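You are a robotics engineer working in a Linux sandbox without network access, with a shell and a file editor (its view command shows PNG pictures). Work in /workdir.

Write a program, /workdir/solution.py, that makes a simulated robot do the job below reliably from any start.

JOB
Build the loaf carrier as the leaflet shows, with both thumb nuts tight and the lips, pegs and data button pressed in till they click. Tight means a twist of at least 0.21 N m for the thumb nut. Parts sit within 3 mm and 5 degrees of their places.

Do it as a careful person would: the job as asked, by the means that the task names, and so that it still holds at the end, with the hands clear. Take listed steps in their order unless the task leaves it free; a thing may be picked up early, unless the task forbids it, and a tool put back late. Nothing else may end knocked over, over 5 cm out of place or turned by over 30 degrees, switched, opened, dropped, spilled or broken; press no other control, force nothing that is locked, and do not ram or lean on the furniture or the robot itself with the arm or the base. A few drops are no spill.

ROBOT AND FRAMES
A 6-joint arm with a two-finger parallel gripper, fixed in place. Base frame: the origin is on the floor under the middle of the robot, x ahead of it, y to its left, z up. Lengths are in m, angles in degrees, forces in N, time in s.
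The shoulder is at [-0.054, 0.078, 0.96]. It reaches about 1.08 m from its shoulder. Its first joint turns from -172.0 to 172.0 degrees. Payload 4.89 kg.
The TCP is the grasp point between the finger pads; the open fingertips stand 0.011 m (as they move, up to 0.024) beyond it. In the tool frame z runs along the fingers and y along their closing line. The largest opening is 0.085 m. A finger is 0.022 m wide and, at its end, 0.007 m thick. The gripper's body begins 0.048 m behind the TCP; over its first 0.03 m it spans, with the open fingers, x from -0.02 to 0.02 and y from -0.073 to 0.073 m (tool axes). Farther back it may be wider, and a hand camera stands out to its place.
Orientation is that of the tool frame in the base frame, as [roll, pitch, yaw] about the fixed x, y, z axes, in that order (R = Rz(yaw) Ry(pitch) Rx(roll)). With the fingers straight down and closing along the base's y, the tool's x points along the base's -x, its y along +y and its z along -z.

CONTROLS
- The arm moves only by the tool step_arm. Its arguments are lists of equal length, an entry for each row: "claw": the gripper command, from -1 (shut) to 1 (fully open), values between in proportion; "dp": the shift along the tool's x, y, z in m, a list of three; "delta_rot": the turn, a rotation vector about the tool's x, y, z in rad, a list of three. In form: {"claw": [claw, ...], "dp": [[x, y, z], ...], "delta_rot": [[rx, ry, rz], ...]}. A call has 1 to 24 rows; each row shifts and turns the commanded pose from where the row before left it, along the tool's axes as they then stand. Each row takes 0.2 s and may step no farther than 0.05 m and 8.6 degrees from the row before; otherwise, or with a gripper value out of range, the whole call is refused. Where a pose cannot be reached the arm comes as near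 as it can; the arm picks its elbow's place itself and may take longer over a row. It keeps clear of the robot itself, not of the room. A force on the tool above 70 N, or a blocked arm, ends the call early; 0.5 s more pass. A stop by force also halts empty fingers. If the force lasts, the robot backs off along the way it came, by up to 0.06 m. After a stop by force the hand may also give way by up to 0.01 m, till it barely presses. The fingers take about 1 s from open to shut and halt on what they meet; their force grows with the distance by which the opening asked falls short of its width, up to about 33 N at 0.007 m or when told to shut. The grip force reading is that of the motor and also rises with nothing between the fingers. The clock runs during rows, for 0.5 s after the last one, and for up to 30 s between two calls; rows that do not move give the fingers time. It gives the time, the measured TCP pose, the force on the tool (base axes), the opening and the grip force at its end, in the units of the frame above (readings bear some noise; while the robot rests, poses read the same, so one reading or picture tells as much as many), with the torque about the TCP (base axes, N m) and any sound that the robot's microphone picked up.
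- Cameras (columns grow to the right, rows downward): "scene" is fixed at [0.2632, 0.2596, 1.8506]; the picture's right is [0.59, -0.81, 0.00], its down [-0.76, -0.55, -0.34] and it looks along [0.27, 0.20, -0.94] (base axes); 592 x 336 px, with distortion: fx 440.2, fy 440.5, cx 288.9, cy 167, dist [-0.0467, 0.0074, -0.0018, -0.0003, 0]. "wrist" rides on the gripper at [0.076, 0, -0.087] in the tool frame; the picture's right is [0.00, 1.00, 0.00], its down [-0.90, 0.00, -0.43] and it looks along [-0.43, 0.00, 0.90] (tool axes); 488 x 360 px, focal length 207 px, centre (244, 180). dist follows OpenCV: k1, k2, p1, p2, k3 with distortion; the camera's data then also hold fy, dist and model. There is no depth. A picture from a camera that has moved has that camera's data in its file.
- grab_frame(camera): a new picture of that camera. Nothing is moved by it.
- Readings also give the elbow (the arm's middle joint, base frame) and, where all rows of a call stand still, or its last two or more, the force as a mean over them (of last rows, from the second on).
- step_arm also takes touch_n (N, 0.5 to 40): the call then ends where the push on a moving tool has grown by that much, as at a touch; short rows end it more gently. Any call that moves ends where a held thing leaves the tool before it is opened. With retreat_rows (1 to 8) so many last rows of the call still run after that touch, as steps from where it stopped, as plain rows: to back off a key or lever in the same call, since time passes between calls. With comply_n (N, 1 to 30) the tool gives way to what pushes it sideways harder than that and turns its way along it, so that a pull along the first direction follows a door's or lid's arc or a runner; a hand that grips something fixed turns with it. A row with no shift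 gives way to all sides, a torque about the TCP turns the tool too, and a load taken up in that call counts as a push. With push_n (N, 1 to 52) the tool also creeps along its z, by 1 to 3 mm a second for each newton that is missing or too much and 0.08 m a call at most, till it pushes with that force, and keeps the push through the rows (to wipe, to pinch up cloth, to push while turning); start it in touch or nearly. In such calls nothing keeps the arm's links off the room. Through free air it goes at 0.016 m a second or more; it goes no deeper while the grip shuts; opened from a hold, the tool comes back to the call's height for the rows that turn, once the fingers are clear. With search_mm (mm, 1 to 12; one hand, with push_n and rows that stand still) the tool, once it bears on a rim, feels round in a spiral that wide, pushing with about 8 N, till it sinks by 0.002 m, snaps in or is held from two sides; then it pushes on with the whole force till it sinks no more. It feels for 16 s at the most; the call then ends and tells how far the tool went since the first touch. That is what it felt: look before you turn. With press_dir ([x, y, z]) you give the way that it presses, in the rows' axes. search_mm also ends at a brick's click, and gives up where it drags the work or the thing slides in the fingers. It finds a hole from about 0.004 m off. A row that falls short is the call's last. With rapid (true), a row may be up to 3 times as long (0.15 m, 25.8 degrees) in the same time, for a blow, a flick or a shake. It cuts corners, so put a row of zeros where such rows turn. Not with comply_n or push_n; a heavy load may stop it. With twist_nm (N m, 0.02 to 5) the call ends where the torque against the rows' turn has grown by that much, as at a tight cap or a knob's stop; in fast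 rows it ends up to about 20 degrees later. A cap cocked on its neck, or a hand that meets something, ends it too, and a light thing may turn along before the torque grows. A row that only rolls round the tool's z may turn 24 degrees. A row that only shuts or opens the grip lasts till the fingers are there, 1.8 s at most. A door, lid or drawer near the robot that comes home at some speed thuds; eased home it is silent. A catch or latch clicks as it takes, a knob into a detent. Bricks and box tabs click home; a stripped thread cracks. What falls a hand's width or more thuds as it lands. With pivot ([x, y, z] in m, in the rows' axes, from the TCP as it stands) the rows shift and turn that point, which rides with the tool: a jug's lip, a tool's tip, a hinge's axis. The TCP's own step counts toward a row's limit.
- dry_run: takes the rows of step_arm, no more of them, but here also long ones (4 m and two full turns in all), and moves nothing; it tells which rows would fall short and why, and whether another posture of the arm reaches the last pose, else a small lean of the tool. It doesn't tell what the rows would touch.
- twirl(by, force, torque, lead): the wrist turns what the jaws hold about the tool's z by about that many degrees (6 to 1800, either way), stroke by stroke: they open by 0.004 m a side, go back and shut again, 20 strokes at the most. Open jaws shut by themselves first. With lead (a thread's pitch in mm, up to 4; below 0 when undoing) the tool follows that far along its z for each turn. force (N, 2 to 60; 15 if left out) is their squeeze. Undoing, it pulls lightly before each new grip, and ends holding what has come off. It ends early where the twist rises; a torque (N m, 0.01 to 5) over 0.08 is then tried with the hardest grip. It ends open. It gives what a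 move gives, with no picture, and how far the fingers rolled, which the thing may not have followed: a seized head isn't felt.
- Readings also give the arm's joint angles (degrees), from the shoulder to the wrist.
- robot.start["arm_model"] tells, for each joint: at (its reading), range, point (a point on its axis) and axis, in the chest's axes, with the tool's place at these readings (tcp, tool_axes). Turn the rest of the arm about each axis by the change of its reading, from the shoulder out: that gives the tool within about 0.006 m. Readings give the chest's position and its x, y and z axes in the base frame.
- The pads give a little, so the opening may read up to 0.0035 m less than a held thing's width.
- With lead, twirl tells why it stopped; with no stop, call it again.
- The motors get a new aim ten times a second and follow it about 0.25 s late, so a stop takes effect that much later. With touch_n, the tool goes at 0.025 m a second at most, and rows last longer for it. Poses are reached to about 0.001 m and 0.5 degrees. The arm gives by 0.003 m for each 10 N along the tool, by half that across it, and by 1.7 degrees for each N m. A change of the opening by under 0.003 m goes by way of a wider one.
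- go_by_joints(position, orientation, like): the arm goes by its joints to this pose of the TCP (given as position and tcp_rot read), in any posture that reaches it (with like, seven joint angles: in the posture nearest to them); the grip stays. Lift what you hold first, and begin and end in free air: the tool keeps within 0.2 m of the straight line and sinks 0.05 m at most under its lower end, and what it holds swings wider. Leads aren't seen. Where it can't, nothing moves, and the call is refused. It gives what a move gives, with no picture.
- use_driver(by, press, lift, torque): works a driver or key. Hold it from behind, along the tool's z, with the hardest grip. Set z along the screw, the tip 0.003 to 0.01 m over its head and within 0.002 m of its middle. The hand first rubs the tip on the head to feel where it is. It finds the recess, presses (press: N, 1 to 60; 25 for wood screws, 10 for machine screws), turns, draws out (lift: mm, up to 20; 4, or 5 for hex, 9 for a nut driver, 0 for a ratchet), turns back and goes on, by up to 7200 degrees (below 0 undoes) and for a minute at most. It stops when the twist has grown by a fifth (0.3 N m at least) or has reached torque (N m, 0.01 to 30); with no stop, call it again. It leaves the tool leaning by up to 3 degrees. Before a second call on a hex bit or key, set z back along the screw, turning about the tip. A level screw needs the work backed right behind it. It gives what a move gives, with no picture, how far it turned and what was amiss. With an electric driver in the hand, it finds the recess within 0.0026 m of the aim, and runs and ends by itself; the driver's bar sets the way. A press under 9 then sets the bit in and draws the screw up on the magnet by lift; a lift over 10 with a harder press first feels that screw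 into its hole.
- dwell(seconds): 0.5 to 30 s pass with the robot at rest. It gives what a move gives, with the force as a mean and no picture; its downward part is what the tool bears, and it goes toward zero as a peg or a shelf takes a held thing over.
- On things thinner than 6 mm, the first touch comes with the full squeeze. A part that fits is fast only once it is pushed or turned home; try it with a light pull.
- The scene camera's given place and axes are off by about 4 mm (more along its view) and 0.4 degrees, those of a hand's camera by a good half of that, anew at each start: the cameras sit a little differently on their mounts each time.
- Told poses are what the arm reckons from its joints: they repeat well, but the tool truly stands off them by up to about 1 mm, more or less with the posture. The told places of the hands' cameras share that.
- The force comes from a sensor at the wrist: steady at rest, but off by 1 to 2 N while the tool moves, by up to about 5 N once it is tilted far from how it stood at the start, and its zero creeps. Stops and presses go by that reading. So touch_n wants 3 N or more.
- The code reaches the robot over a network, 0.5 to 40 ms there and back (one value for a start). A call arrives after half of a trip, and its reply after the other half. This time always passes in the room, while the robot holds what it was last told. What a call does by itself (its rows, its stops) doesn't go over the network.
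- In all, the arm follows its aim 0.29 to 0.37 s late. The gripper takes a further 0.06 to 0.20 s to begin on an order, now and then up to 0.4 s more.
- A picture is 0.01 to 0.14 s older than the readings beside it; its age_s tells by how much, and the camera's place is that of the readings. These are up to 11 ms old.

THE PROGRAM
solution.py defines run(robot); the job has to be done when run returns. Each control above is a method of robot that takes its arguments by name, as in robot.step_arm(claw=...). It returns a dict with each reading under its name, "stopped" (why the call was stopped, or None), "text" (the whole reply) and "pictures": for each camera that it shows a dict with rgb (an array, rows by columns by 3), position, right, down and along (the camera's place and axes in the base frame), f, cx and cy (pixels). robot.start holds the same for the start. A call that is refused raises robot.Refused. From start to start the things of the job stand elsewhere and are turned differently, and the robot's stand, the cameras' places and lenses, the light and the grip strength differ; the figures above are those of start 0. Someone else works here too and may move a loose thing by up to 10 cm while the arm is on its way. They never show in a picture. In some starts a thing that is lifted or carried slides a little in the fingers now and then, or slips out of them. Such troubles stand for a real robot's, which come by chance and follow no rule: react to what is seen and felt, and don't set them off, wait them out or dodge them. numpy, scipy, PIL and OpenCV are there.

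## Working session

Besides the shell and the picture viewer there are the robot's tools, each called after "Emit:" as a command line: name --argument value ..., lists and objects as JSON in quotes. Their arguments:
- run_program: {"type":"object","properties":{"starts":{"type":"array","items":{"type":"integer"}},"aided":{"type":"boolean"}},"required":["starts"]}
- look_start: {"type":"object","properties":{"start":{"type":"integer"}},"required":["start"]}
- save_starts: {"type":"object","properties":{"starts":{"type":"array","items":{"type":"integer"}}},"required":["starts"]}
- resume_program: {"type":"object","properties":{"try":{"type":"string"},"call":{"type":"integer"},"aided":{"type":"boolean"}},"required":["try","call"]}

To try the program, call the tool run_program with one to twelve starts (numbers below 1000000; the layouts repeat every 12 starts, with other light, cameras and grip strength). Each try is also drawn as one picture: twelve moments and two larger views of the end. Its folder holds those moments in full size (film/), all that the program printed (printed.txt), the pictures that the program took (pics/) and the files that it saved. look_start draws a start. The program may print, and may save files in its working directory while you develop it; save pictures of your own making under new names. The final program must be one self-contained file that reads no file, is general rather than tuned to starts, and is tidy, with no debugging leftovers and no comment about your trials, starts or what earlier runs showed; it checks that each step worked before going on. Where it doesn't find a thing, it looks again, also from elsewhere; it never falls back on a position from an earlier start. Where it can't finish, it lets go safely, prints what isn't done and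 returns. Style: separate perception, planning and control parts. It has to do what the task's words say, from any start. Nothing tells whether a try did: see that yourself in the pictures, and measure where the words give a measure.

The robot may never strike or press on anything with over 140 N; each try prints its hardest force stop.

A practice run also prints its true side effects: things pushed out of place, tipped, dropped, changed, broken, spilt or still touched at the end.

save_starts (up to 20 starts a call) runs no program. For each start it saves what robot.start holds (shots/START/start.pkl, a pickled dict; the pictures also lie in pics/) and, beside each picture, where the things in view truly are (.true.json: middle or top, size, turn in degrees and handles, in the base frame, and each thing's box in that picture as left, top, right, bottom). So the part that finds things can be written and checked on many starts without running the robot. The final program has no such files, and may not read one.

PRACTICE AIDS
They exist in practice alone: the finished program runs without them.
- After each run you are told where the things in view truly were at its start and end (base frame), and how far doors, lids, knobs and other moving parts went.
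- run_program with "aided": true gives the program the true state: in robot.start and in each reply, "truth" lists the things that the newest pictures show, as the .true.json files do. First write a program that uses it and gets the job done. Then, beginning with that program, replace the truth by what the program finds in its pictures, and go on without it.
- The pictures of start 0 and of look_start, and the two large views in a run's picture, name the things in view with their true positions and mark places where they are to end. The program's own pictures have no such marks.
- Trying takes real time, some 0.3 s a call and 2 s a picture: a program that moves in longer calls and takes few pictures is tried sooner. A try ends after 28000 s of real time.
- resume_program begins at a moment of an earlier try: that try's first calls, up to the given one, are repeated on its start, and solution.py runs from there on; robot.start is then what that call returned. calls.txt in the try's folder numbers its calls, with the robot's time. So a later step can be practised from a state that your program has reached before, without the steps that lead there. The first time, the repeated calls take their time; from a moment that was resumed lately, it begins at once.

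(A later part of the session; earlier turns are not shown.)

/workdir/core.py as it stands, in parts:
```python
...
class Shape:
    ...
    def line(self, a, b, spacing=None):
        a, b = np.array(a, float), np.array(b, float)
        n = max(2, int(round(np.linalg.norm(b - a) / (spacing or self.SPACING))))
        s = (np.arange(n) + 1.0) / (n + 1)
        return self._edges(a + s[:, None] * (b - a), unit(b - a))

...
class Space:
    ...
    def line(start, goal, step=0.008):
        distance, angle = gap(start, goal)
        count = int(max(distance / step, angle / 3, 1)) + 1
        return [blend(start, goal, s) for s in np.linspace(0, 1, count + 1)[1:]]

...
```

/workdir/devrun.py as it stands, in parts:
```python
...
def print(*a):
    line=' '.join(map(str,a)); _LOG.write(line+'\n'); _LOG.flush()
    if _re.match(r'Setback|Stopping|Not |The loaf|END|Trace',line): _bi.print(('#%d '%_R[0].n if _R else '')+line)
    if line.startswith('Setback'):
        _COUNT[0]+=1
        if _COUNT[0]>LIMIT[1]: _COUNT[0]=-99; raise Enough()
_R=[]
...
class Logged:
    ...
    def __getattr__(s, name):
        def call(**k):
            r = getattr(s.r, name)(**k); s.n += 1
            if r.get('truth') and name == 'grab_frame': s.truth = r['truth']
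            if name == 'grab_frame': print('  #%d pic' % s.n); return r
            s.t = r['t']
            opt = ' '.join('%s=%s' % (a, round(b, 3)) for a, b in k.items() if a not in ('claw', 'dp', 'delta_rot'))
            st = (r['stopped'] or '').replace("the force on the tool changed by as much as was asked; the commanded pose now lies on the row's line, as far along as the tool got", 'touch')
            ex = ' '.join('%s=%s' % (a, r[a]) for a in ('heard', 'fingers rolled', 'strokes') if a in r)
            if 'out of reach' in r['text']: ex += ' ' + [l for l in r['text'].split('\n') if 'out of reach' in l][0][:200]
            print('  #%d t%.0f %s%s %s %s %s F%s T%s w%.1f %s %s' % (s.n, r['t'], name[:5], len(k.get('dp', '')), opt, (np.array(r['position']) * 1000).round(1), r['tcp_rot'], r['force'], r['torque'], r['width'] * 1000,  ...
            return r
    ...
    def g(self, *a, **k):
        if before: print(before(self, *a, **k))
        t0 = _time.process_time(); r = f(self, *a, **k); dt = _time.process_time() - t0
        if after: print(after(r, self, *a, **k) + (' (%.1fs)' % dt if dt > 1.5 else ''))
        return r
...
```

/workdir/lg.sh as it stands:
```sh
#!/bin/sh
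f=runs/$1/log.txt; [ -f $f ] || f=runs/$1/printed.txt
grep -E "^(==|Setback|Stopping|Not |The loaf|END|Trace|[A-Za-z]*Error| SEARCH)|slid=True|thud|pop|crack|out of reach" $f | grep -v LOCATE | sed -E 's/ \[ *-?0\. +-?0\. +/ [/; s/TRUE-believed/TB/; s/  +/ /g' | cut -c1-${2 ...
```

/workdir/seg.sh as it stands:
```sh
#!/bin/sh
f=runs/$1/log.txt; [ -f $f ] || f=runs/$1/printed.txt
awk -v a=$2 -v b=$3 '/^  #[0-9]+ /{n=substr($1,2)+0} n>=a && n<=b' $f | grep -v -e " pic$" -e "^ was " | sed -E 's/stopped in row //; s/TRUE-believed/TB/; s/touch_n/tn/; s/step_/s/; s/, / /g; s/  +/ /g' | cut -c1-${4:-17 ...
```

```bash
cd /workdir && python3 - <<'E'
s=open('devrun.py').read()
s=s.replace("('%s=%s' % (a, round(b, 3)) for a, b in k.items() if a not in ('claw', 'dp', 'delta_rot'))","('%s=%s' % (a, round(b, 3)) for a, b in k.items() if a not in ('claw', 'dp', 'delta_rot', 'press_dir'))")
s=s.replace("_bi.print(('#%d '%_R[0].n if _R else '')+line)","_bi.print(('#%d '%_R[0].n if _R else '')+line[-260:])")
open('devrun.py','w').write(s)
E
for s in 18 20 21 23; do n=$(grep -B3 SEARCH-MM runs/020_start$s/log.txt | grep -o '#[0-9]*' | tail -1 | tr -d '#'); echo "--- $s"; grep CARRY runs/020_start$s/log.txt | tail -1 | cut -c1-150; ./seg.sh 020_start$s $((n-13)) $n 150 | grep -v -e Traceback -e "File " -e "\^\^" -e "^ *\(self\|what\|main\|if \|t0\|opt\|stop\|fitter\|dump\|~\|Type\)"; done
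```

```text
--- 18
== t184 #94 CARRY lip [836.4 647.9 740.2] [-0.  -0.  86.4] m0.69 -> floor cost 11.6 lean 35 open 20
 #95 t190 s24 [766.5 651.8 806.7] [-179.8 35.1 176.7] F[-0.1 1.0 0.2] T[-0.1 0.09 -0.08] w20.0 
 track lip [835.2 648.3 740.2] [-0. -0. 86.4] m0.90 TB [ 0.8 -0.3 -0.2] yaw 176.0 tilt 0
 #97 t191 s2 [771.6 651.4 797.5] [-179.8 35.1 176.7] F[-0.3 0.5 0.1] T[-0.05 0.06 -0.02] w20.0 
 #98 t193 s7 tn=8 [791.3 649.8 769.9] [-179.8 35.1 176.7] F[-0.4 1.0 0.0] T[-0.1 0.04 -0.07] w20.0 
 #99 t194 s1 [791.2 649.9 769.9] [-179.8 35.1 176.2] F[-0.3 0.4 0.2] T[-0.04 0.06 -0.04] w14.1 
 #100 t196 s6 [791.5 650.6 787.8] [-179.8 35.1 176.2] F[0.2 0.6 -0.9] T[-0.07 0.06 -0.05] w14.1 
 hand slid=False lip(hand) [-20.2 0.1 50.5] [-144.9 0. 89.9] m0.82 TB [-0.8 0.7 0.5] yaw 177.0 tilt 0
 #102 t202 s24 [694.7 321.4 817. ] [179.9 35.0 90.9] F[-0.5 -0.8 0.2] T[0.17 -0.02 0.15] w14.1 
 hand slid=False lip(hand) [-20.3 0.2 50.7] [-144.9 0. 89.7] m0.83 TB [-0.5 0.2 0.5] yaw 92.0 tilt 0
 floor 0.88 floor [750.7 405.5 756.4] [ 0. -0. 1.1] m0.00 TB [-0.7 0.5 0.1] yaw -89.0 tilt 0
 #104 t204 s4 tn=7 [694.8 322.1 802.2] [179.3 35.1 90.5] F[-0.3 -0.5 -0.3] T[0.08 0.01 0.13] w14.1 
 #105 t205 s2 [694.7 321.9 802.5] [179.3 35.1 90.5] F[-0.5 -0.9 -0.1] T[0.16 -0.03 0.14] w14.1 
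 #106 t206 s2 [695.6 321.6 802. ] [-180.0 35.0 90.9] F[-0.5 -0.6 0.2] T[0.14 -0.02 0.15] w14.1 
 lined [-0.4 0.6 0.2] 0.21
 #107 t208 s11 tn=7 [695.7 321.9 796.3] [-180.0 35.4 91.0] F[-0.9 -0.3 1.0] T[0.13 0.02 0.13] w14.1 6: touch 
 left 10.1
 #108 t209 s9 tn=10 [695.1 321.8 795.7] [-179.9 35.4 91.0] F[-0.3 -0.6 -0.1] T[0.08 0.06 0.09] w14.1 5: touch 
 left 9.5
 SEARCH-MM

--- 20
== t73 #36 CARRY lip [398.2 597.1 739.7] [-0.   0.  16.3] m0.86 -> floor cost 1.7 lean 0 open 24
 #37 t94 s18 [397.9 597. 815.2] [-179.9 -0.1 -73.7] F[0.0 -0.1 0.8] T[0.01 0.0 0.0] w24.5 
 track lip [398.4 597.7 739.8] [ -0. -0. -163.7] m0.92 TB [-0.4 -0.7 0.2] yaw -74.0 tilt 0
 #39 t96 s2 [398.6 597.3 804. ] [-179.9 -0.1 -73.7] F[-0.3 -0.4 0.5] T[0.06 -0.03 0.0] w24.5 
 #40 t98 s7 tn=8 [398.8 597.7 769.8] [-179.9 -0.1 -73.7] F[0.1 -0.4 0.9] T[0.06 0.02 0.02] w24.5 
 #41 t99 s1 [398.8 597.7 769.7] [-179.9 -0.1 -73.7] F[0.1 -0.1 0.9] T[0.03 0.02 0.02] w13.9 
 #42 t101 s6 [398.6 597.7 788. ] [-179.9 -0.1 -73.7] F[0.0 -0.4 -0.1] T[0.05 0.01 -0.01] w13.9 
 hand slid=False lip(hand) [ 0.2 0.1 29.9] [179.9 0. 90. ] m0.91 TB [-0.9 -1.3 -0. ] yaw -74.0 tilt 0
 #44 t104 s12 [575. 625.7 816.1] [179.9 -0.2 -88.3] F[-0.1 -0.9 0.2] T[0.14 -0.02 0.0] w13.9 
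 hand slid=False lip(hand) [ 0.2 0.1 29.9] [179.9 0. 90. ] m0.88 TB [-0.1 -1.2 -0.3] yaw -88.0 tilt 0
 floor 0.89 floor [635.6 499.5 756.4] [ 0. -0. 1.5] m0.00 TB [-1.6 -1.4 0.1] yaw -88.0 tilt 0
 #46 t106 s4 tn=7 [575. 625.8 801.4] [179.9 -0.2 -88.3] F[-0.4 -0.1 0.8] T[0.03 -0.05 0.0] w13.9 
 #47 t107 s2 [575. 625.8 801.6] [179.9 -0.2 -88.3] F[-0.2 -0.4 0.9] T[0.07 -0.02 -0.01] w13.9 
 #48 t108 s2 [575.9 626.2 801.6] [179.9 -0.2 -88.8] F[0.0 -0.9 0.1] T[0.12 0.01 0.01] w13.9 
 lined [-0.6 -0. 0.7] 0.35
 #49 t110 s11 tn=7 [575.8 626.4 796.7] [179.9 0.1 -88.8] F[0.1 -0.4 1.4] T[0.11 0.0 -0.01] w13.9 7: touch 
 left 10.4
 #50 t111 s9 tn=10 [575.8 626.5 796.7] [179.9 0.1 -88.8] F[0.2 -0.1 1.4] T[0.08 0.01 -0.01] w13.9 5: touch 
 left 10.4
 SEARCH-MM

--- 21
== t136 #63 CARRY lip [463.2 257.9 739.7] [ 0.  -0.  15.5] m0.85 -> floor cost 2.1 lean 0 open 24
 track lip [462.7 258.1 739.7] [ 0. -0. -164.4] m0.93 TB [-0.7 -0.1 0.3] yaw -74.0 tilt 0
 #66 t139 s2 [463.1 257.7 803.3] [-179.8 -0.1 -74.6] F[-0.2 0.0 -0.1] T[0.01 -0.02 -0.01] w23.9 
 #67 t142 s7 tn=8 [463.4 257.9 769.4] [-179.8 -0.1 -74.6] F[-0.2 0.0 0.6] T[0.02 -0.02 -0.01] w23.9 
 #68 t143 s1 [463.4 257.9 769.4] [-179.8 -0.1 -74.6] F[0.2 -0.1 0.5] T[0.04 0.02 0.0] w14.1 
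 #69 t145 s6 [462.9 257.7 787.3] [-179.8 -0.1 -74.6] F[-0.3 -0.3 -0.7] T[0.07 -0.03 -0.02] w14.1 
 hand slid=False lip(hand) [-1.4 -0. 29.5] [179.9 0. 90. ] m0.91 TB [-1.2 -0.6 0.7] yaw -75.0 tilt 0
 #71 t150 s24 [524.4 67.5 851.2] [179.9 0.3 143.8] F[-0.5 0.8 -0.1] T[-0.11 -0.07 -0.01] w14.1 
 #72 t153 s12 [526.2 -7.7 816.7] [179.6 0.2 90.3] F[-0.2 0.6 -0.5] T[-0.08 -0.02 -0.01] w14.1 
 hand slid=False lip(hand) [-1.4 -0.1 29.5] [179.9 -0. 90. ] m0.87 TB [-1.4 0.4 -0.2] yaw 90.0 tilt 1
 floor 0.86 floor [583.5 118.6 756.3] [ 0. -0. 0.3] m0.00 TB [-2.5 0.4 0.2] yaw -90.0 tilt 0
 #74 t155 s4 tn=7 [527.1 -8.1 801.2] [179.6 0.2 90.3] F[-0.2 0.2 -0.3] T[-0.02 -0.02 0.0] w14.1 
 #75 t156 s2 [527.1 -8.1 801.2] [179.6 0.2 90.3] F[0.1 0.3 -0.3] T[-0.02 0.01 0.0] w14.1 
 #76 t157 s2 [528. -8.7 802.4] [180.0 -0.1 90.3] F[0.1 0.7 0.0] T[-0.08 0.03 -0.01] w14.1 
 lined [-0.8 0.4 -0.6] 0.05
 #77 t159 s11 tn=7 [528. -8.9 796.4] [180.0 -0.1 90.3] F[-0.2 0.3 0.8] T[-0.03 -0.03 0.0] w14.1 5: touch 
 left 10.6
 #78 t160 s9 tn=10 [528.1 -8.8 796.4] [180.0 -0.1 90.3] F[0.2 0.0 1.0] T[0.04 0.0 -0.02] w14.1 4: touch 
 left 10.6
 SEARCH-MM

--- 23
== t214 #109 CARRY lip [778.3 -69.5 739.9] [ 0.1  0.4 84.6] m0.90 -> floor cost 0.2 lean 0 open 30
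 #110 t218 s14 [779.3 -68.7 811.6] [-179.8 -0.2 174.8] F[-0.7 -0.6 0.8] T[0.09 -0.11 0.04] w29.9 
 track lip [778.4 -68.8 739.9] [ 0.1 0.4 84.6] m0.94 TB [-0.4 -0.3 0.1] yaw 175.0 tilt 0
 #112 t219 s2 [779.2 -68.9 801.2] [-179.8 -0.2 174.8] F[-0.7 -0.2 0.6] T[0.03 -0.09 0.04] w29.9 
 #113 t221 s7 tn=8 [779.1 -68.6 766.7] [-179.8 -0.1 174.8] F[-0.8 -0.1 0.8] T[0.02 -0.12 0.03] w29.9 
 #114 t222 s1 [779.1 -68.6 766.6] [-179.8 -0.1 174.8] F[-0.9 -0.3 0.8] T[0.06 -0.14 0.03] w13.9 
 #115 t224 s6 [778.8 -68.5 784.5] [-179.8 -0.1 174.8] F[-0.6 -0.4 -0.2] T[0.09 -0.11 0.0] w13.9 
 hand slid=False lip(hand) [ 0.3 -0. 26.4] [179.8 0. 90. ] m0.88 TB [-0.2 -1. 0.1] yaw 175.0 tilt 0
 #117 t230 s23 [578.3 242.1 813.5] [-179.9 -0.4 89.8] F[-0.4 -0.5 0.2] T[0.08 -0.08 0.03] w13.9 
 hand slid=False lip(hand) [ 0.3 -0.1 26.4] [179.8 -0. 90. ] m0.85 TB [-0.6 0.4 0.3] yaw 90.0 tilt 0
 floor 0.77 floor [636.3 369.6 756.3] [ 0. -0. -0.2] m0.00 TB [-0.2 0.4 0.2] yaw -90.0 tilt 0
 #119 t232 s4 tn=7 [579.6 241.8 798.5] [-179.9 -0.4 89.8] F[-0.3 -0.3 0.0] T[0.05 -0.05 0.04] w13.9 
 #120 t233 s2 [579.6 241.8 798.4] [-179.9 -0.4 89.8] F[-0.3 -0.7 0.3] T[0.11 -0.07 0.03] w13.9 
 #121 t234 s2 [579.6 241.8 798.4] [-179.9 -0.4 89.8] F[-0.5 -0.6 0.3] T[0.1 -0.08 0.03] w13.9 
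 lined [-0.7 -0.3 0.3] 0.21
 #122 t236 s11 tn=7 [579.6 241.5 793.3] [180.0 -0.2 89.8] F[-0.5 -0.3 1.9] T[0.02 -0.13 0.04] w13.9 6: touch 
 left 10.6
 #123 t237 s9 tn=10 [579.7 241.5 793.3] [180.0 -0.2 89.8] F[-0.2 -0.4 2.1] T[0.04 -0.06 0.04] w13.9 5: touch 
 left 10.6
 SEARCH-MM
```

```bash
cd /workdir && ls && wc -l src/* && cat /tmp/t25.txt | tail -40
```

```text
ba.py
build.sh
build0.sh
core.py
dev.py
devrun.py
dims.py
ds.py
dv.py
e1.py
e2.py
e3.py
e4.py
e5.py
e6.py
exp.py
fake.py
kin.py
lab.py
labbuild.sh
lg.sh
lib0.py
log.txt
m9.npy
mosaic.py
oracle.txt
pfit.py
pics
rect.py
runs
seg.sh
shots
small.py
solution.py
src
src_bak1
start0
t1.py
t10.py
t11.py
t12.py
t13.py
t14.py
t15.py
t16.py
t17.py
t18.py
t19.py
t2.py
t20.py
t21.py
t22.py
t23.py
t24.py
t25.py
t3.py
t4.py
t5.py
t6.py
t7.py
t8.py
t9.py
v
x1.py
x2.py
x9.npy
    13 src/00_head.py
   267 src/10_geometry.py
   239 src/20_parts.py
   318 src/30_fit.py
   351 src/40_find.py
   274 src/45_scene.py
   205 src/50_reach.py
   235 src/60_grasps.py
   194 src/65_strategy.py
   112 src/70_arm.py
   399 src/75_hand.py
   233 src/80_job.py
     8 src/90_run.py
  2848 total
21 [ 0.55 -0.11] up[-1  0  0] lev0.740 fl[ -38. -232.] 3s peg>rod rack c15.6 l70 | peg c0.0 l0
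22 [0.59 0.43] up[-1  0  0] lev0.772 fl[-43.  -2.] 2s peg>bench c10.5 l90 | peg c7.4 l45
23 [0.66 0.34] up[0 0 1] lev0.880 fl[ 27. -28.] 0s peg c0.0 l0
12 [ 0.65 -0.11] up[1 0 0] lev0.740 fl[ -32. -541.] 1s peg c7.5 l45
13 [0.65 0.04] up[1 0 0] lev0.756 fl[-124. -325.] 1s peg c7.4 l45
14 [0.53 0.23] up[0 0 1] lev0.740 fl[-120. -189.] 0s peg c0.0 l0
15 [0.72 0.19] up[0 0 1] lev0.756 fl[   6. -161.] 2s peg c9.9 l35 NOROUTE2
16 [0.56 0.1 ] up[-1  0  0] lev0.756 fl[-186. -228.] 1s peg c7.4 l45
17 [0.59 0.41] up[0 0 1] lev0.772 fl[-47. -31.] 0s peg c0.1 l0
18 [0.87 0.08] up[-1  0  0] lev0.740 fl[  96. -335.] 1s peg c10.3 l55
19 [0.52 0.22] up[1 0 0] lev0.740 fl[-133. -150.] 0s peg c8.0 l45
20 [0.6  0.36] up[-1  0  0] lev0.756 fl[ -17. -108.] 32s STUCK
21 [ 0.51 -0.14] up[1 0 0] lev0.756 fl[ -71. -254.] 0s peg c7.4 l45
22 [0.57 0.19] up[1 0 0] lev0.740 fl[ -79. -239.] 2s peg>bench c7.6 l90 | peg c7.4 l45
23 [0.51 0.12] up[0 0 1] lev0.756 fl[-127. -251.] 0s peg c0.0 l0
== button
12 [0.73 0.37] up[ 0  0 -1] lev0.740 fl[ 83. -65.] 9s STUCK
13 [0.75 0.26] up[ 0  0 -1] lev0.880 fl[  19. -130.] 1s but>bench c7.1 l120 | but c4.4 l45
14 [0.56 0.31] up[ 0  0 -1] lev0.740 fl[ -87. -111.] 2s but>bench c9.5 l150 | but c4.4 l45
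15 [0.62 0.26] up[0 0 1] lev0.740 fl[-89. -91.] 0s but c0.0 l0
16 [0.63 0.3 ] up[1 0 0] lev0.740 fl[-97. -31.] 2s but>bench c4.6 l90 | but c3.4 l25
17 [0.77 0.15] up[1 0 0] lev0.740 fl[ 117. -304.] 1s but>bench c4.7 l90 | but c3.3 l25
18 [0.78 0.35] up[0 0 1] lev0.880 fl[ 66. -52.] 0s but c0.0 l0
19 [0.63 0.37] up[1 0 0] lev0.756 fl[-15.  -7.] 2s but>bench c9.0 l90 | but c4.4 l45
20 [0.53 0.32] up[-1  0  0] lev0.740 fl[ -95. -136.] 1s but c4.4 l45
21 [ 0.5  -0.01] up[-1  0  0] lev0.740 fl[ -81. -128.] 7s STUCK
22 [0.57 0.43] up[ 0  0 -1] lev0.772 fl[-55.   3.] 1s but>bench c9.5 l150 | but c4.4 l45
23 [0.46 0.09] up[ 0  0 -1] lev0.756 fl[-173. -279.] 1s but>bench c9.5 l150 | but c3.4 l25
12 [0.66 0.4 ] up[-1  0  0] lev0.880 fl[ 16. -33.] 1s but c4.0 l35
13 [0.71 0.45] up[-1  0  0] lev0.880 fl[16. 64.] 1s but c4.5 l35
14 [0.63 0.39] up[-1  0  0] lev0.756 fl[-13. -30.] 8s but>bench c13.6 l70 | but c4.4 l45
15 [0.63 0.29] up[1 0 0] lev0.740 fl[-83. -63.] 8s STUCK
16 [ 0.57 -0.01] up[0 0 1] lev0.756 fl[-185. -335.] 1s but c0.0 l0
17 [0.79 0.09] up[-1  0  0] lev0.740 fl[ 134. -365.] 1s but c4.4 l45
18 [ 0.66 -0.  ] up[1 0 0] lev0.756 fl[-122. -371.] 1s but c4.4 l45
19 [0.66 0.4 ] up[1 0 0] lev0.756 fl[ 8. 25.] 22s STUCK
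20 [0.49 0.24] up[-1  0  0] lev0.740 fl[-146. -213.] 2s but>bench c6.7 l90 | but c3.3 l25
21 [ 0.44 -0.09] up[ 0  0 -1] lev0.740 fl[-142. -207.] 3s STUCK
22 [0.54 0.4 ] up[1 0 0] lev0.740 fl[-88. -27.] 7s STUCK
23 [0.51 0.22] up[ 0  0 -1] lev0.740 fl[-126. -146.] 3s STUCK
```

```bash
cd /workdir && cat src/00_head.py src/10_geometry.py src/20_parts.py
```

```text
"""Builds the loaf carrier."""

import copy
import itertools
from collections import namedtuple
from functools import cached_property, lru_cache

import cv2
import numpy as np
from scipy import ndimage
from scipy.spatial import cKDTree
from scipy.spatial.transform import Rotation

# ======================================================================
# Geometry: frames and solids
# ======================================================================

X, Y, Z = np.eye(3)


def unit(v):
    v = np.asarray(v, float)
    return v / np.maximum(np.linalg.norm(v, axis=-1, keepdims=True), 1e-12)


def turn(axis, degrees):
    return Rotation.from_rotvec(unit(axis) * np.radians(degrees)).as_matrix()


def pose(p=(0, 0, 0), R=None):
    T = np.eye(4)
    T[:3, 3] = p
    if R is not None:
        T[:3, :3] = R
    return T


def inverse(T):
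    return pose(-T[:3, :3].T @ T[:3, 3], T[:3, :3].T)


def apply(T, points):
    return np.asarray(points, float) @ T[:3, :3].T + T[:3, 3]


def shifted(T, by):
    return pose(T[:3, 3] + by, T[:3, :3])


def turned(T, axis, degrees, about=None):
    """T turned about an axis through a point (its own origin by default)."""
    about = T[:3, 3] if about is None else np.asarray(about, float)
    R = turn(axis, degrees)
    return pose(about + R @ (T[:3, 3] - about), R @ T[:3, :3])


def angle_between(a, b):
    return float(np.degrees(np.arccos(np.clip(unit(a) @ unit(b), -1, 1))))


def rotation_between(a, b):
    """The smallest rotation that takes direction a to direction b."""
    axis = np.cross(unit(a), unit(b))
    if np.linalg.norm(axis) < 1e-9:
        axis = np.cross(a, X if abs(unit(a)[0]) < 0.9 else Z)
    return turn(axis, angle_between(a, b))


def gap(A, B):
    """Distance (m) and angle (degrees) between two poses."""
    angle = Rotation.from_matrix(A[:3, :3].T @ B[:3, :3]).magnitude()
    return float(np.linalg.norm(A[:3, 3] - B[:3, 3])), float(np.degrees(angle))


def blend(A, B, s):
    spin = Rotation.from_matrix(A[:3, :3].T @ B[:3, :3]).as_rotvec()
    return pose(A[:3, 3] + s * (B[:3, 3] - A[:3, 3]),
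                A[:3, :3] @ Rotation.from_rotvec(s * spin).as_matrix())


def heading(v):
    return float(np.degrees(np.arctan2(v[1], v[0])))


def tilt(T):
    return angle_between(T[:3, 2], Z)


def wrap(degrees, period=360.0):
    return (degrees + period / 2) % period - period / 2


class Solids:
    """A set of boxes and upright cylinders, each in a frame of its own."""

    def __init__(self, frames=(), halves=(), rounds=()):
        self.frames = np.array(frames, float).reshape(-1, 4, 4)
        self.halves = np.array(halves, float).reshape(-1, 3)
        self.rounds = np.array(rounds, bool).reshape(-1)

    def __len__(self):
        return len(self.rounds)

    @staticmethod
    def join(sets):
        sets = list(sets) or [Solids()]
        return Solids(np.concatenate([s.frames for s in sets]),
                      np.concatenate([s.halves for s in sets]),
                      np.concatenate([s.rounds for s in sets]))

    def moved(self, T):
        return Solids(T @ self.frames, self.halves, self.rounds)

    def grown(self, by):
        return Solids(self.frames, np.maximum(self.halves + by, 1e-5), self.rounds)

    def subset(self, keep):
        return Solids(self.frames[keep], self.halves[keep], self.rounds[keep])

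    def near(self, point, radius):
        return self.subset(self.distances([point])[:, 0] < radius)

    def _local(self, points):
        offsets = np.asarray(points, float)[None] - self.frames[:, None, :3, 3]
        return offsets @ self.frames[:, :3, :3]

    def distances(self, points):
        """Signed distance from each solid (rows) to each point (columns)."""
        q = np.abs(self._local(points))
        d = q - self.halves[:, None]
        r = self.rounds
        d[r, :, 0] = np.hypot(q[r, :, 0], q[r, :, 1]) - self.halves[r, None, 0]
        d[r, :, 1] = -1.0
        outside = np.maximum(d, 0)
        return np.sqrt(np.einsum('spk,spk->sp', outside, outside)) + np.minimum(d.max(axis=2), 0)

    def distance(self, points):
        if not len(self):
            return np.full(len(points), 1.0)
        return self.distances(points).min(axis=0)

    def hide(self, eye, points):
        """Tells for each point whether a solid lies between it and the eye."""
        if not len(self) or not len(points):
            return np.zeros(len(points), bool)
        o = self._local([eye])
        d = self._local(points) - o
        d[np.abs(d) < 1e-12] = 1e-12
        h = self.halves[:, None]
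        a, b = (-h - o) / d, (h - o) / d
        enter, leave = np.minimum(a, b), np.maximum(a, b)
        r = self.rounds
        qa = (d[r, :, :2] ** 2).sum(axis=2)
        qb = (d[r, :, :2] * o[r, :, :2]).sum(axis=2)
        qc = (o[r, :, :2] ** 2).sum(axis=2) - h[r, :, 0] ** 2
        disc = qb ** 2 - qa * qc
        root = np.sqrt(np.maximum(disc, 0))
        enter[r, :, 0] = np.where(disc > 0, (-qb - root) / qa, 2.0)
        leave[r, :, 0] = (-qb + root) / qa
        enter, leave = enter.max(axis=2), leave.min(axis=2)
        return ((enter < leave) & (enter < 1) & (leave > 0)).any(axis=0)

    def skin(self, spacing):
        """Points spread over the surfaces."""
        out = []
        for T, h, is_round in zip(self.frames, self.halves, self.rounds):
            ticks = [np.linspace(-e, e, int(np.ceil(2 * e / spacing)) + 1) for e in h]
            grid = np.stack(np.meshgrid(*ticks, indexing='ij'), -1).reshape(-1, 3)
            grid = grid[(np.abs(np.abs(grid) - h) < 1e-9).any(axis=1)]
            if is_round:
                reach = np.abs(grid[:, :2]).max(axis=1, keepdims=True)
                grid[:, :2] = unit(grid[:, :2]) * reach
            out.append(apply(T, grid))
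        return np.concatenate(out)


class Shape:
    """A rigid part: solids for contact and occlusion, edges for fitting it to pictures."""

    SPACING = 0.003

    def __init__(self):
        self.solids = Solids()
        self.points = np.zeros((0, 3))
        self.tangents = np.zeros((0, 3))
        self.inward = np.zeros((0, 3))      # on a hole's rim: the way into the hole
        self.tubes = []

    def _edges(self, points, tangents, inward=0.0):
        self.points = np.vstack([self.points, points])
        self.tangents = np.vstack([self.tangents, np.broadcast_to(tangents, points.shape)])
        self.inward = np.vstack([self.inward, np.broadcast_to(inward, points.shape)])
        return self

    def solid(self, T, half, is_round=False):
        self.solids = Solids.join([self.solids, Solids([T], [half], [is_round])])
        return self

    def block(self, low, high):
        low, high = np.array(low, float), np.array(high, float)
        return self.solid(pose((low + high) / 2), np.abs(high - low) / 2)

    def line(self, a, b, spacing=None):
        a, b = np.array(a, float), np.array(b, float)
        n = max(2, int(round(np.linalg.norm(b - a) / (spacing or self.SPACING))))
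        s = (np.arange(n) + 1.0) / (n + 1)
        return self._edges(a + s[:, None] * (b - a), unit(b - a))

    def loop(self, corners, spacing=None):
        for a, b in zip(corners, np.roll(corners, -1, axis=0)):
            self.line(a, b, spacing)
        return self

    def prism(self, corners, depth, spacing=None):
        corners = np.array(corners, float)
        self.loop(corners, spacing).loop(corners + depth, spacing)
        for c in corners:
            self.line(c, c + depth, spacing)
        return self

    def box(self, low, high, spacing=None):
        (a, b, c), (d, e, f) = low, high
        self.prism([(a, b, c), (d, b, c), (d, e, c), (a, e, c)], (0, 0, f - c), spacing)
        return self.block(low, high)

    def circle(self, x, y, z, r, hole=False):
        n = int(np.clip(2 * np.pi * r / 0.002, 14, 40))
        a = (np.arange(n) + 0.5) * 2 * np.pi / n
        out = np.stack([np.cos(a), np.sin(a), 0 * a], 1)
        return self._edges((x, y, z) + r * out, np.cross(Z, out), -out if hole else 0.0)

    def hole(self, x, y, z, r):
        return self.circle(x, y, z, r, hole=True)

    def cylinder(self, x, y, z0, z1, r, rims=(True, True)):
        for z, shown in zip((z0, z1), rims):
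            if shown:
                self.circle(x, y, z, r)
        self.tubes.append((x, y, z0, z1, r))
        return self.solid(pose((x, y, (z0 + z1) / 2)), (r, r, (z1 - z0) / 2), True)

    def add(self, other, T):
        """Takes in another shape that stands upright at T."""
        self.solids = Solids.join([self.solids, other.solids.moved(T)])
        self.tubes += [(*apply(T, (x, y, z0)), z1 + T[2, 3], r) for x, y, z0, z1, r in other.tubes]
        R = T[:3, :3].T
        return self._edges(apply(T, other.points), other.tangents @ R, other.inward @ R)

    @cached_property
    def skin(self):
        return self.solids.skin(0.005)

    @cached_property
    def middle(self):
        return np.mean(self.extent(np.eye(3)), axis=0)

    def extent(self, R):
        """The lowest and highest coordinates of the shape, turned by R."""
        points = self.skin @ R.T
        return points.min(axis=0), points.max(axis=0)

    def outline(self, eye):
        """Edge points, tangents and hole directions as seen from an eye in the part's frame."""
        points, tangents, inward = [self.points], [self.tangents], [self.inward]
        for x, y, z0, z1, r in self.tubes:
            away = eye[:2] - (x, y)
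            far = np.linalg.norm(away)
            if far < 1.5 * r:
                continue
            n = max(2, int(round((z1 - z0) / self.SPACING)))
            heights = z0 + (z1 - z0) * (np.arange(n) + 1.0) / (n + 1)
            for side in (-1, 1):
                a = np.arctan2(away[1], away[0]) + side * np.arccos(r / far)
                points.append(np.stack([np.full(n, x + r * np.cos(a)),
                                        np.full(n, y + r * np.sin(a)), heights], 1))
                tangents.append(np.tile(Z, (n, 1)))
                inward.append(np.zeros((n, 3)))
        return np.vstack(points), np.vstack(tangents), np.vstack(inward)


# ======================================================================
# Parts: their shapes and their places on the carrier floor
# ======================================================================
# The floor's frame lies in the middle of its top face, x toward the fence, z up.

BENCH_Z = 0.74
PLATE = 0.016                       # thickness of the floor and of the racks
REST_HEIGHT = 0.012
FENCE_X, LIP_X, SLOT_X, DOWEL_X = 0.046, -0.057, -0.004, -0.044
END_Y, SLOT_Y, LIP_Y, PIN_Y = 0.196, 0.064, 0.128, 0.034
ROD_YS = (0.16, 0.096, 0.032, -0.032, -0.096, -0.16)
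RAIL_Z, RAIL_TOP, TIE_TOP = 0.116, 0.124, 0.141
PIN_HEIGHT, DOWEL_HEIGHT, TIP_LENGTH, STUB = 0.011, 0.016, 0.011, 0.007
NUT_BOSS, NUT_HEIGHT = 0.007, 0.019
PITCH = 1.25                        # mm


def floor_shape():
    s = Shape().box((-0.066, -0.204, -PLATE), (0.066, 0.204, 0), 0.006)
    for y in ROD_YS:
        s.hole(FENCE_X, y, 0, 0.0042)
    for side in (-1, 1):
        s.loop([(SLOT_X + a * 0.0254, side * SLOT_Y + b * 0.0054, 0)
                for a, b in ((-1, -1), (1, -1), (1, 1), (-1, 1))])
        s.cylinder(FENCE_X, side * END_Y, 0, TIE_TOP, 0.004, rims=(False, True))
        s.cylinder(DOWEL_X, side * END_Y, 0, DOWEL_HEIGHT, 0.003, rims=(False, True))
        for y in (-LIP_Y, 0, LIP_Y):
            s.cylinder(LIP_X, y + side * PIN_Y, 0, PIN_HEIGHT, 0.0025, rims=(False, False))
    return s


def lip_shape():
    s = Shape().box((-0.007, -0.048, 0), (0.007, 0.048, 0.016))
    for y, z in itertools.product((-PIN_Y, PIN_Y), (0, 0.016)):
        s.hole(0, y, z, 0.0027)
    return s


def divider_shape():
    half = [(0.025, -0.011), (0.025, 0), (0.04, 0), (0.04, 0.062), (0.028, 0.074)]
    corners = half + [(-x, z) for x, z in reversed(half)]
    s = Shape().prism([(x, -0.005, z) for x, z in corners], (0, 0.01, 0))
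    s.block((-0.04, -0.005, 0), (0.04, 0.005, 0.062))
    s.block((-0.028, -0.005, -0.0), (0.028, 0.005, 0.074))
    s.block((-0.025, -0.005, -0.011), (0.025, 0.005, 0.001))
    for side in (-1, 1):
        s.solid(pose((side * 0.028, 0, 0.062), turn(Y, 45)), (0.00848, 0.005, 0.00848))
    return s


def end_plate_shape():
    corners = [(-0.066, 0), (0.066, 0), (0.066, 0.116), (-0.022, 0.116), (-0.022, 0.076),
               (-0.066, 0.076)]
    s = Shape().prism([(x, -0.008, z) for x, z in corners], (0, 0.016, 0))
    s.block((-0.066, -0.008, 0), (0.066, 0.008, 0.076))
    s.block((-0.022, -0.008, 0), (0.066, 0.008, 0.116))
    for z in (0, 0.116):
        s.hole(FENCE_X, 0, z, 0.0044)
    for z in (0, 0.076):
        s.hole(DOWEL_X, 0, z, 0.0034)
    return s


def rod_shape():
    s = Shape().cylinder(0, 0, 0, RAIL_Z, 0.006)
    s.cylinder(0, 0, RAIL_Z, RAIL_Z + 0.007, 0.004, rims=(True, False))
    s.cylinder(0, 0, -0.007, 0, 0.004, rims=(False, True))
    for z in (-TIP_LENGTH, RAIL_Z + TIP_LENGTH):
        s.circle(0, 0, z, 0.002)
    return s.solid(pose((0, 0, RAIL_Z / 2)), (0.002, 0.002, RAIL_Z / 2 + TIP_LENGTH), True)


def rail_shape():
    s = Shape().box((-0.02, -0.204, 0), (0.02, 0.204, 0.008), 0.006)
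    holes = [(y, 0.00465) for y in ROD_YS + (-END_Y, END_Y)]
    for y, r in holes + [(-SLOT_Y, 0.00415), (SLOT_Y, 0.00415), (0, 0.00565)]:
        s.hole(0, y, 0.008, r)
    return s


def nut_shape():
    s = Shape().cylinder(0, 0, NUT_BOSS, NUT_HEIGHT, 0.0158)
    s.cylinder(0, 0, 0, NUT_BOSS + 0.001, 0.008, rims=(True, False))
    return s.hole(0, 0, NUT_HEIGHT, 0.0039).hole(0, 0, 0, 0.0039)


def peg_shape():
    s = Shape().cylinder(0, 0, -STUB, 0.001, 0.003, rims=(False, False))
    s.cylinder(0, 0, 0, 0.004, 0.01).cylinder(0, 0, 0.003, 0.015, 0.0064, rims=(False, False))
    s.cylinder(0, 0, 0.014, 0.025, 0.01).circle(0, 0, 0.028, 0.007)
    return s.solid(pose((0, 0, 0.0265)), (0.007, 0.007, 0.0015), True)


def button_shape():
    s = Shape().cylinder(0, 0, -STUB, 0.001, 0.0045, rims=(False, False))
    s.cylinder(0, 0, 0, 0.0143, 0.012).circle(0, 0, 0.016, 0.0105)
    return s.solid(pose((0, 0, 0.015)), (0.0105, 0.0105, 0.001), True)


def plate_rack_shape():
    return Shape().box((-0.152, -0.075, -PLATE), (0.152, 0.075, 0), 0.006)


def rod_rack_shape():
    s = Shape().box((-0.13, -0.082, -PLATE), (0.13, 0.082, 0), 0.006)
    return s.hole(-0.03, -0.058, 0, 0.0042).hole(-0.03, 0, 0, 0.0057).hole(-0.03, 0.058, 0, 0.0042)


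def rest_shape():
    s = Shape().block((-0.006, -0.125, -0.012), (0.006, 0.125, -0.004))
    for y in (-0.128, 0.128):
        s.box((-0.031, y - 0.005, -0.012), (0.031, y + 0.005, 0))
    return s


def leaflet_shape():
    """The leaflet leans back on a stand; the frame lies in the middle of its lower edge."""
    lean = turn(Y, 30)
    s = Shape().loop([lean @ (0, y, z) for y, z in
                      ((-0.21, 0), (0.21, 0), (0.21, 0.297), (-0.21, 0.297))], 0.01)
    s.solid(pose(lean @ (0.003, 0, 0.1485), lean), (0.003, 0.21, 0.1485))
    return s.block((0.008, -0.21, 0), (0.16, 0.21, 0.005))


SHAPES = {'floor': floor_shape(), 'lip': lip_shape(), 'divider': divider_shape(),
          'end plate': end_plate_shape(), 'rod': rod_shape(), 'rail': rail_shape(),
          'nut': nut_shape(), 'peg': peg_shape(), 'button': button_shape(),
          'plate rack': plate_rack_shape(), 'rod rack': rod_rack_shape(),
          'rest': rest_shape(), 'leaflet': leaflet_shape()}

BENCH = Shape().block((-1, -2, BENCH_Z - 0.5), (2, 2, BENCH_Z)).solids

STOCK = {'plate rack': [(kind, (x, y, z)) for kind, x, z in
                        (('divider', -0.096, 0), ('end plate', 0.074, -0.012)) for y in (-0.04, 0.04)],
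         'rod rack': [('rod', (x, y, 0)) for x in (0.045, 0.105) for y in (-0.058, 0, 0.058)]}
SLOTS = {'plate rack': STOCK['plate rack'] + [('end plate', (-0.078, 0, 0))],
         'rod rack': STOCK['rod rack'] + [('peg', (-0.03, -0.058, 0)), ('peg', (-0.03, 0.058, 0)),
                                          ('button', (-0.03, 0, 0))]}

PLACES = {'lip': [(LIP_X, y, 0) for y in (LIP_Y, 0, -LIP_Y)],
          'divider': [(SLOT_X, y, 0) for y in (SLOT_Y, -SLOT_Y)],
          'end plate': [(0, y, 0) for y in (END_Y, -END_Y)],
          'rod': [(FENCE_X, y, 0) for y in ROD_YS],
          'rail': [(FENCE_X, 0, RAIL_Z)],
          'nut': [(FENCE_X, y, RAIL_TOP) for y in (END_Y, -END_Y)],
          'button': [(FENCE_X, 0, RAIL_TOP)],
          'peg': [(FENCE_X, y, RAIL_TOP) for y in (SLOT_Y, -SLOT_Y)]}

# The height above its place at which a part first meets what it goes into or over.
ENTRY = {'lip': PIN_HEIGHT, 'divider': 0.011, 'end plate': TIE_TOP, 'rod': TIP_LENGTH,
         'rail': TIE_TOP - RAIL_Z, 'nut': TIE_TOP - RAIL_TOP, 'peg': STUB, 'button': STUB}

STUBBY = ('nut', 'peg', 'button')
ROUND = ('rod',) + STUBBY
SNAPS = ('lip', 'peg', 'button')

# The ways in which a part can rest, as the upward direction in its own frame. They are
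# ranked by the number of quarter turns in the hand that it takes to set the part upright.
RESTS = {'lip': [(Z, 0), (Y, 1), (-Y, 1), (X, 2)],
         'divider': [(Z, 0), (Y, 1)],
         'end plate': [(Z, 0), (-X, 1), (Y, 2), (-Y, 2)],
         'rod': [(X, 1)],
         'rail': [(Z, 0)],
         'nut': [(Z, 0), (X, 1), (-X, 1), (-Z, 2)],
         'peg': [(Z, 0), (X, 1), (-X, 1), (-Z, 2)],
         'button': [(Z, 0), (X, 1), (-X, 1), (-Z, 2)]}


def resting(kind, up, point, yaw=0.0, level=BENCH_Z):
    """The pose of a part that rests on a level, with its middle over a point."""
    shape, R = SHAPES[kind], turn(Z, yaw) @ rotation_between(up, Z)
    middle = R @ shape.middle
    return pose((point[0] - middle[0], point[1] - middle[1], level - shape.extent(R)[0][2]), R)


# ---- the hand, in the tool frame --------------------------------------

FULL_OPENING = 0.085
CAMERA_AT = np.array([0.076, 0, -0.087])


def fingertip_z(opening):
    """How far the fingertips stand beyond the TCP; the linkage swings them on an arc."""
    return 0.011 + np.sqrt(0.0575 ** 2 - (opening / 2 - 0.0057) ** 2) - 0.044


def _bar(shape, a, b, half_x, half_thickness):
    """A flat link between two (y, z) points."""
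    a, b = np.array((0, *a)), np.array((0, *b))
    along = unit(b - a)
    shape.solid(pose((a + b) / 2, np.stack([X, np.cross(along, X), along], 1)),
                (half_x, half_thickness, np.linalg.norm(b - a) / 2))


@lru_cache(maxsize=64)
def finger_solids(opening):
    s, tip, y = Shape(), fingertip_z(opening), opening / 2
    shut = 1 - opening / FULL_OPENING
    crank = (0.063 - 0.005 * shut ** 2, -0.088 + 0.024 * shut)
    for k in (-1, 1):
        s.block((-0.011, k * y, tip - 0.0375), (0.011, k * (y + 0.0075), tip))
        s.block((-0.008, k * (y + 0.004), tip - 0.045), (0.008, k * (y + 0.0135), tip - 0.007))
        s.block((-0.014, k * (y + 0.002), tip - 0.055), (0.014, k * (y + 0.031), tip - 0.04))
        _bar(s, (k * 0.013, -0.077), (k * (y + 0.008), tip - 0.044), 0.02, 0.007)
        _bar(s, (k * crank[0], crank[1] - 0.004), (k * (y + 0.025), tip - 0.045), 0.014, 0.007)
        _bar(s, (k * 0.03, -0.083), (k * crank[0], crank[1]), 0.014, 0.008)
    return s.solids


def pads_shape():
    """The edges of the fully open pads that the hand's camera sees."""
    s = Shape()
    for k in (-1, 1):
        face, inner, outer = k * 0.0427, k * 0.044, k * 0.04923
        s.line((0.011, inner, -0.0265), (0.011, inner, 0.007), 0.005)
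        s.line((0.011, outer, -0.0265), (0.011, outer, -0.003), 0.005)
        s.line((0.011, inner, -0.0265), (0.011, outer, -0.0265), 0.002)
        s.line((-0.011, face, -0.0265), (-0.011, face, 0.007), 0.005)
        s.line((-0.008, face, 0.011), (0.008, face, 0.011), 0.004)
    return s


def palm_solids():
    s = Shape().solid(pose((0, 0, -0.125)), (0.038, 0.038, 0.03), True)
    s.block((-0.031, -0.042, -0.1), (0.031, 0.042, -0.07))
    s.block((-0.02, -0.028, -0.075), (0.02, 0.028, -0.047))
    s.block((-0.057, -0.022, -0.13), (-0.025, 0.022, -0.084))
    return s.solids


def camera_solids():
    R = turn(Y, -25.5)
    s = Shape().solid(pose((0.0825, 0, -0.1), R), (0.015, 0.022, 0.015))
    return s.solid(pose((0.058, 0, -0.114), R), (0.025, 0.012, 0.005)).solids


PADS, PALM, CAMERA_BODY = pads_shape(), palm_solids(), camera_solids()
```

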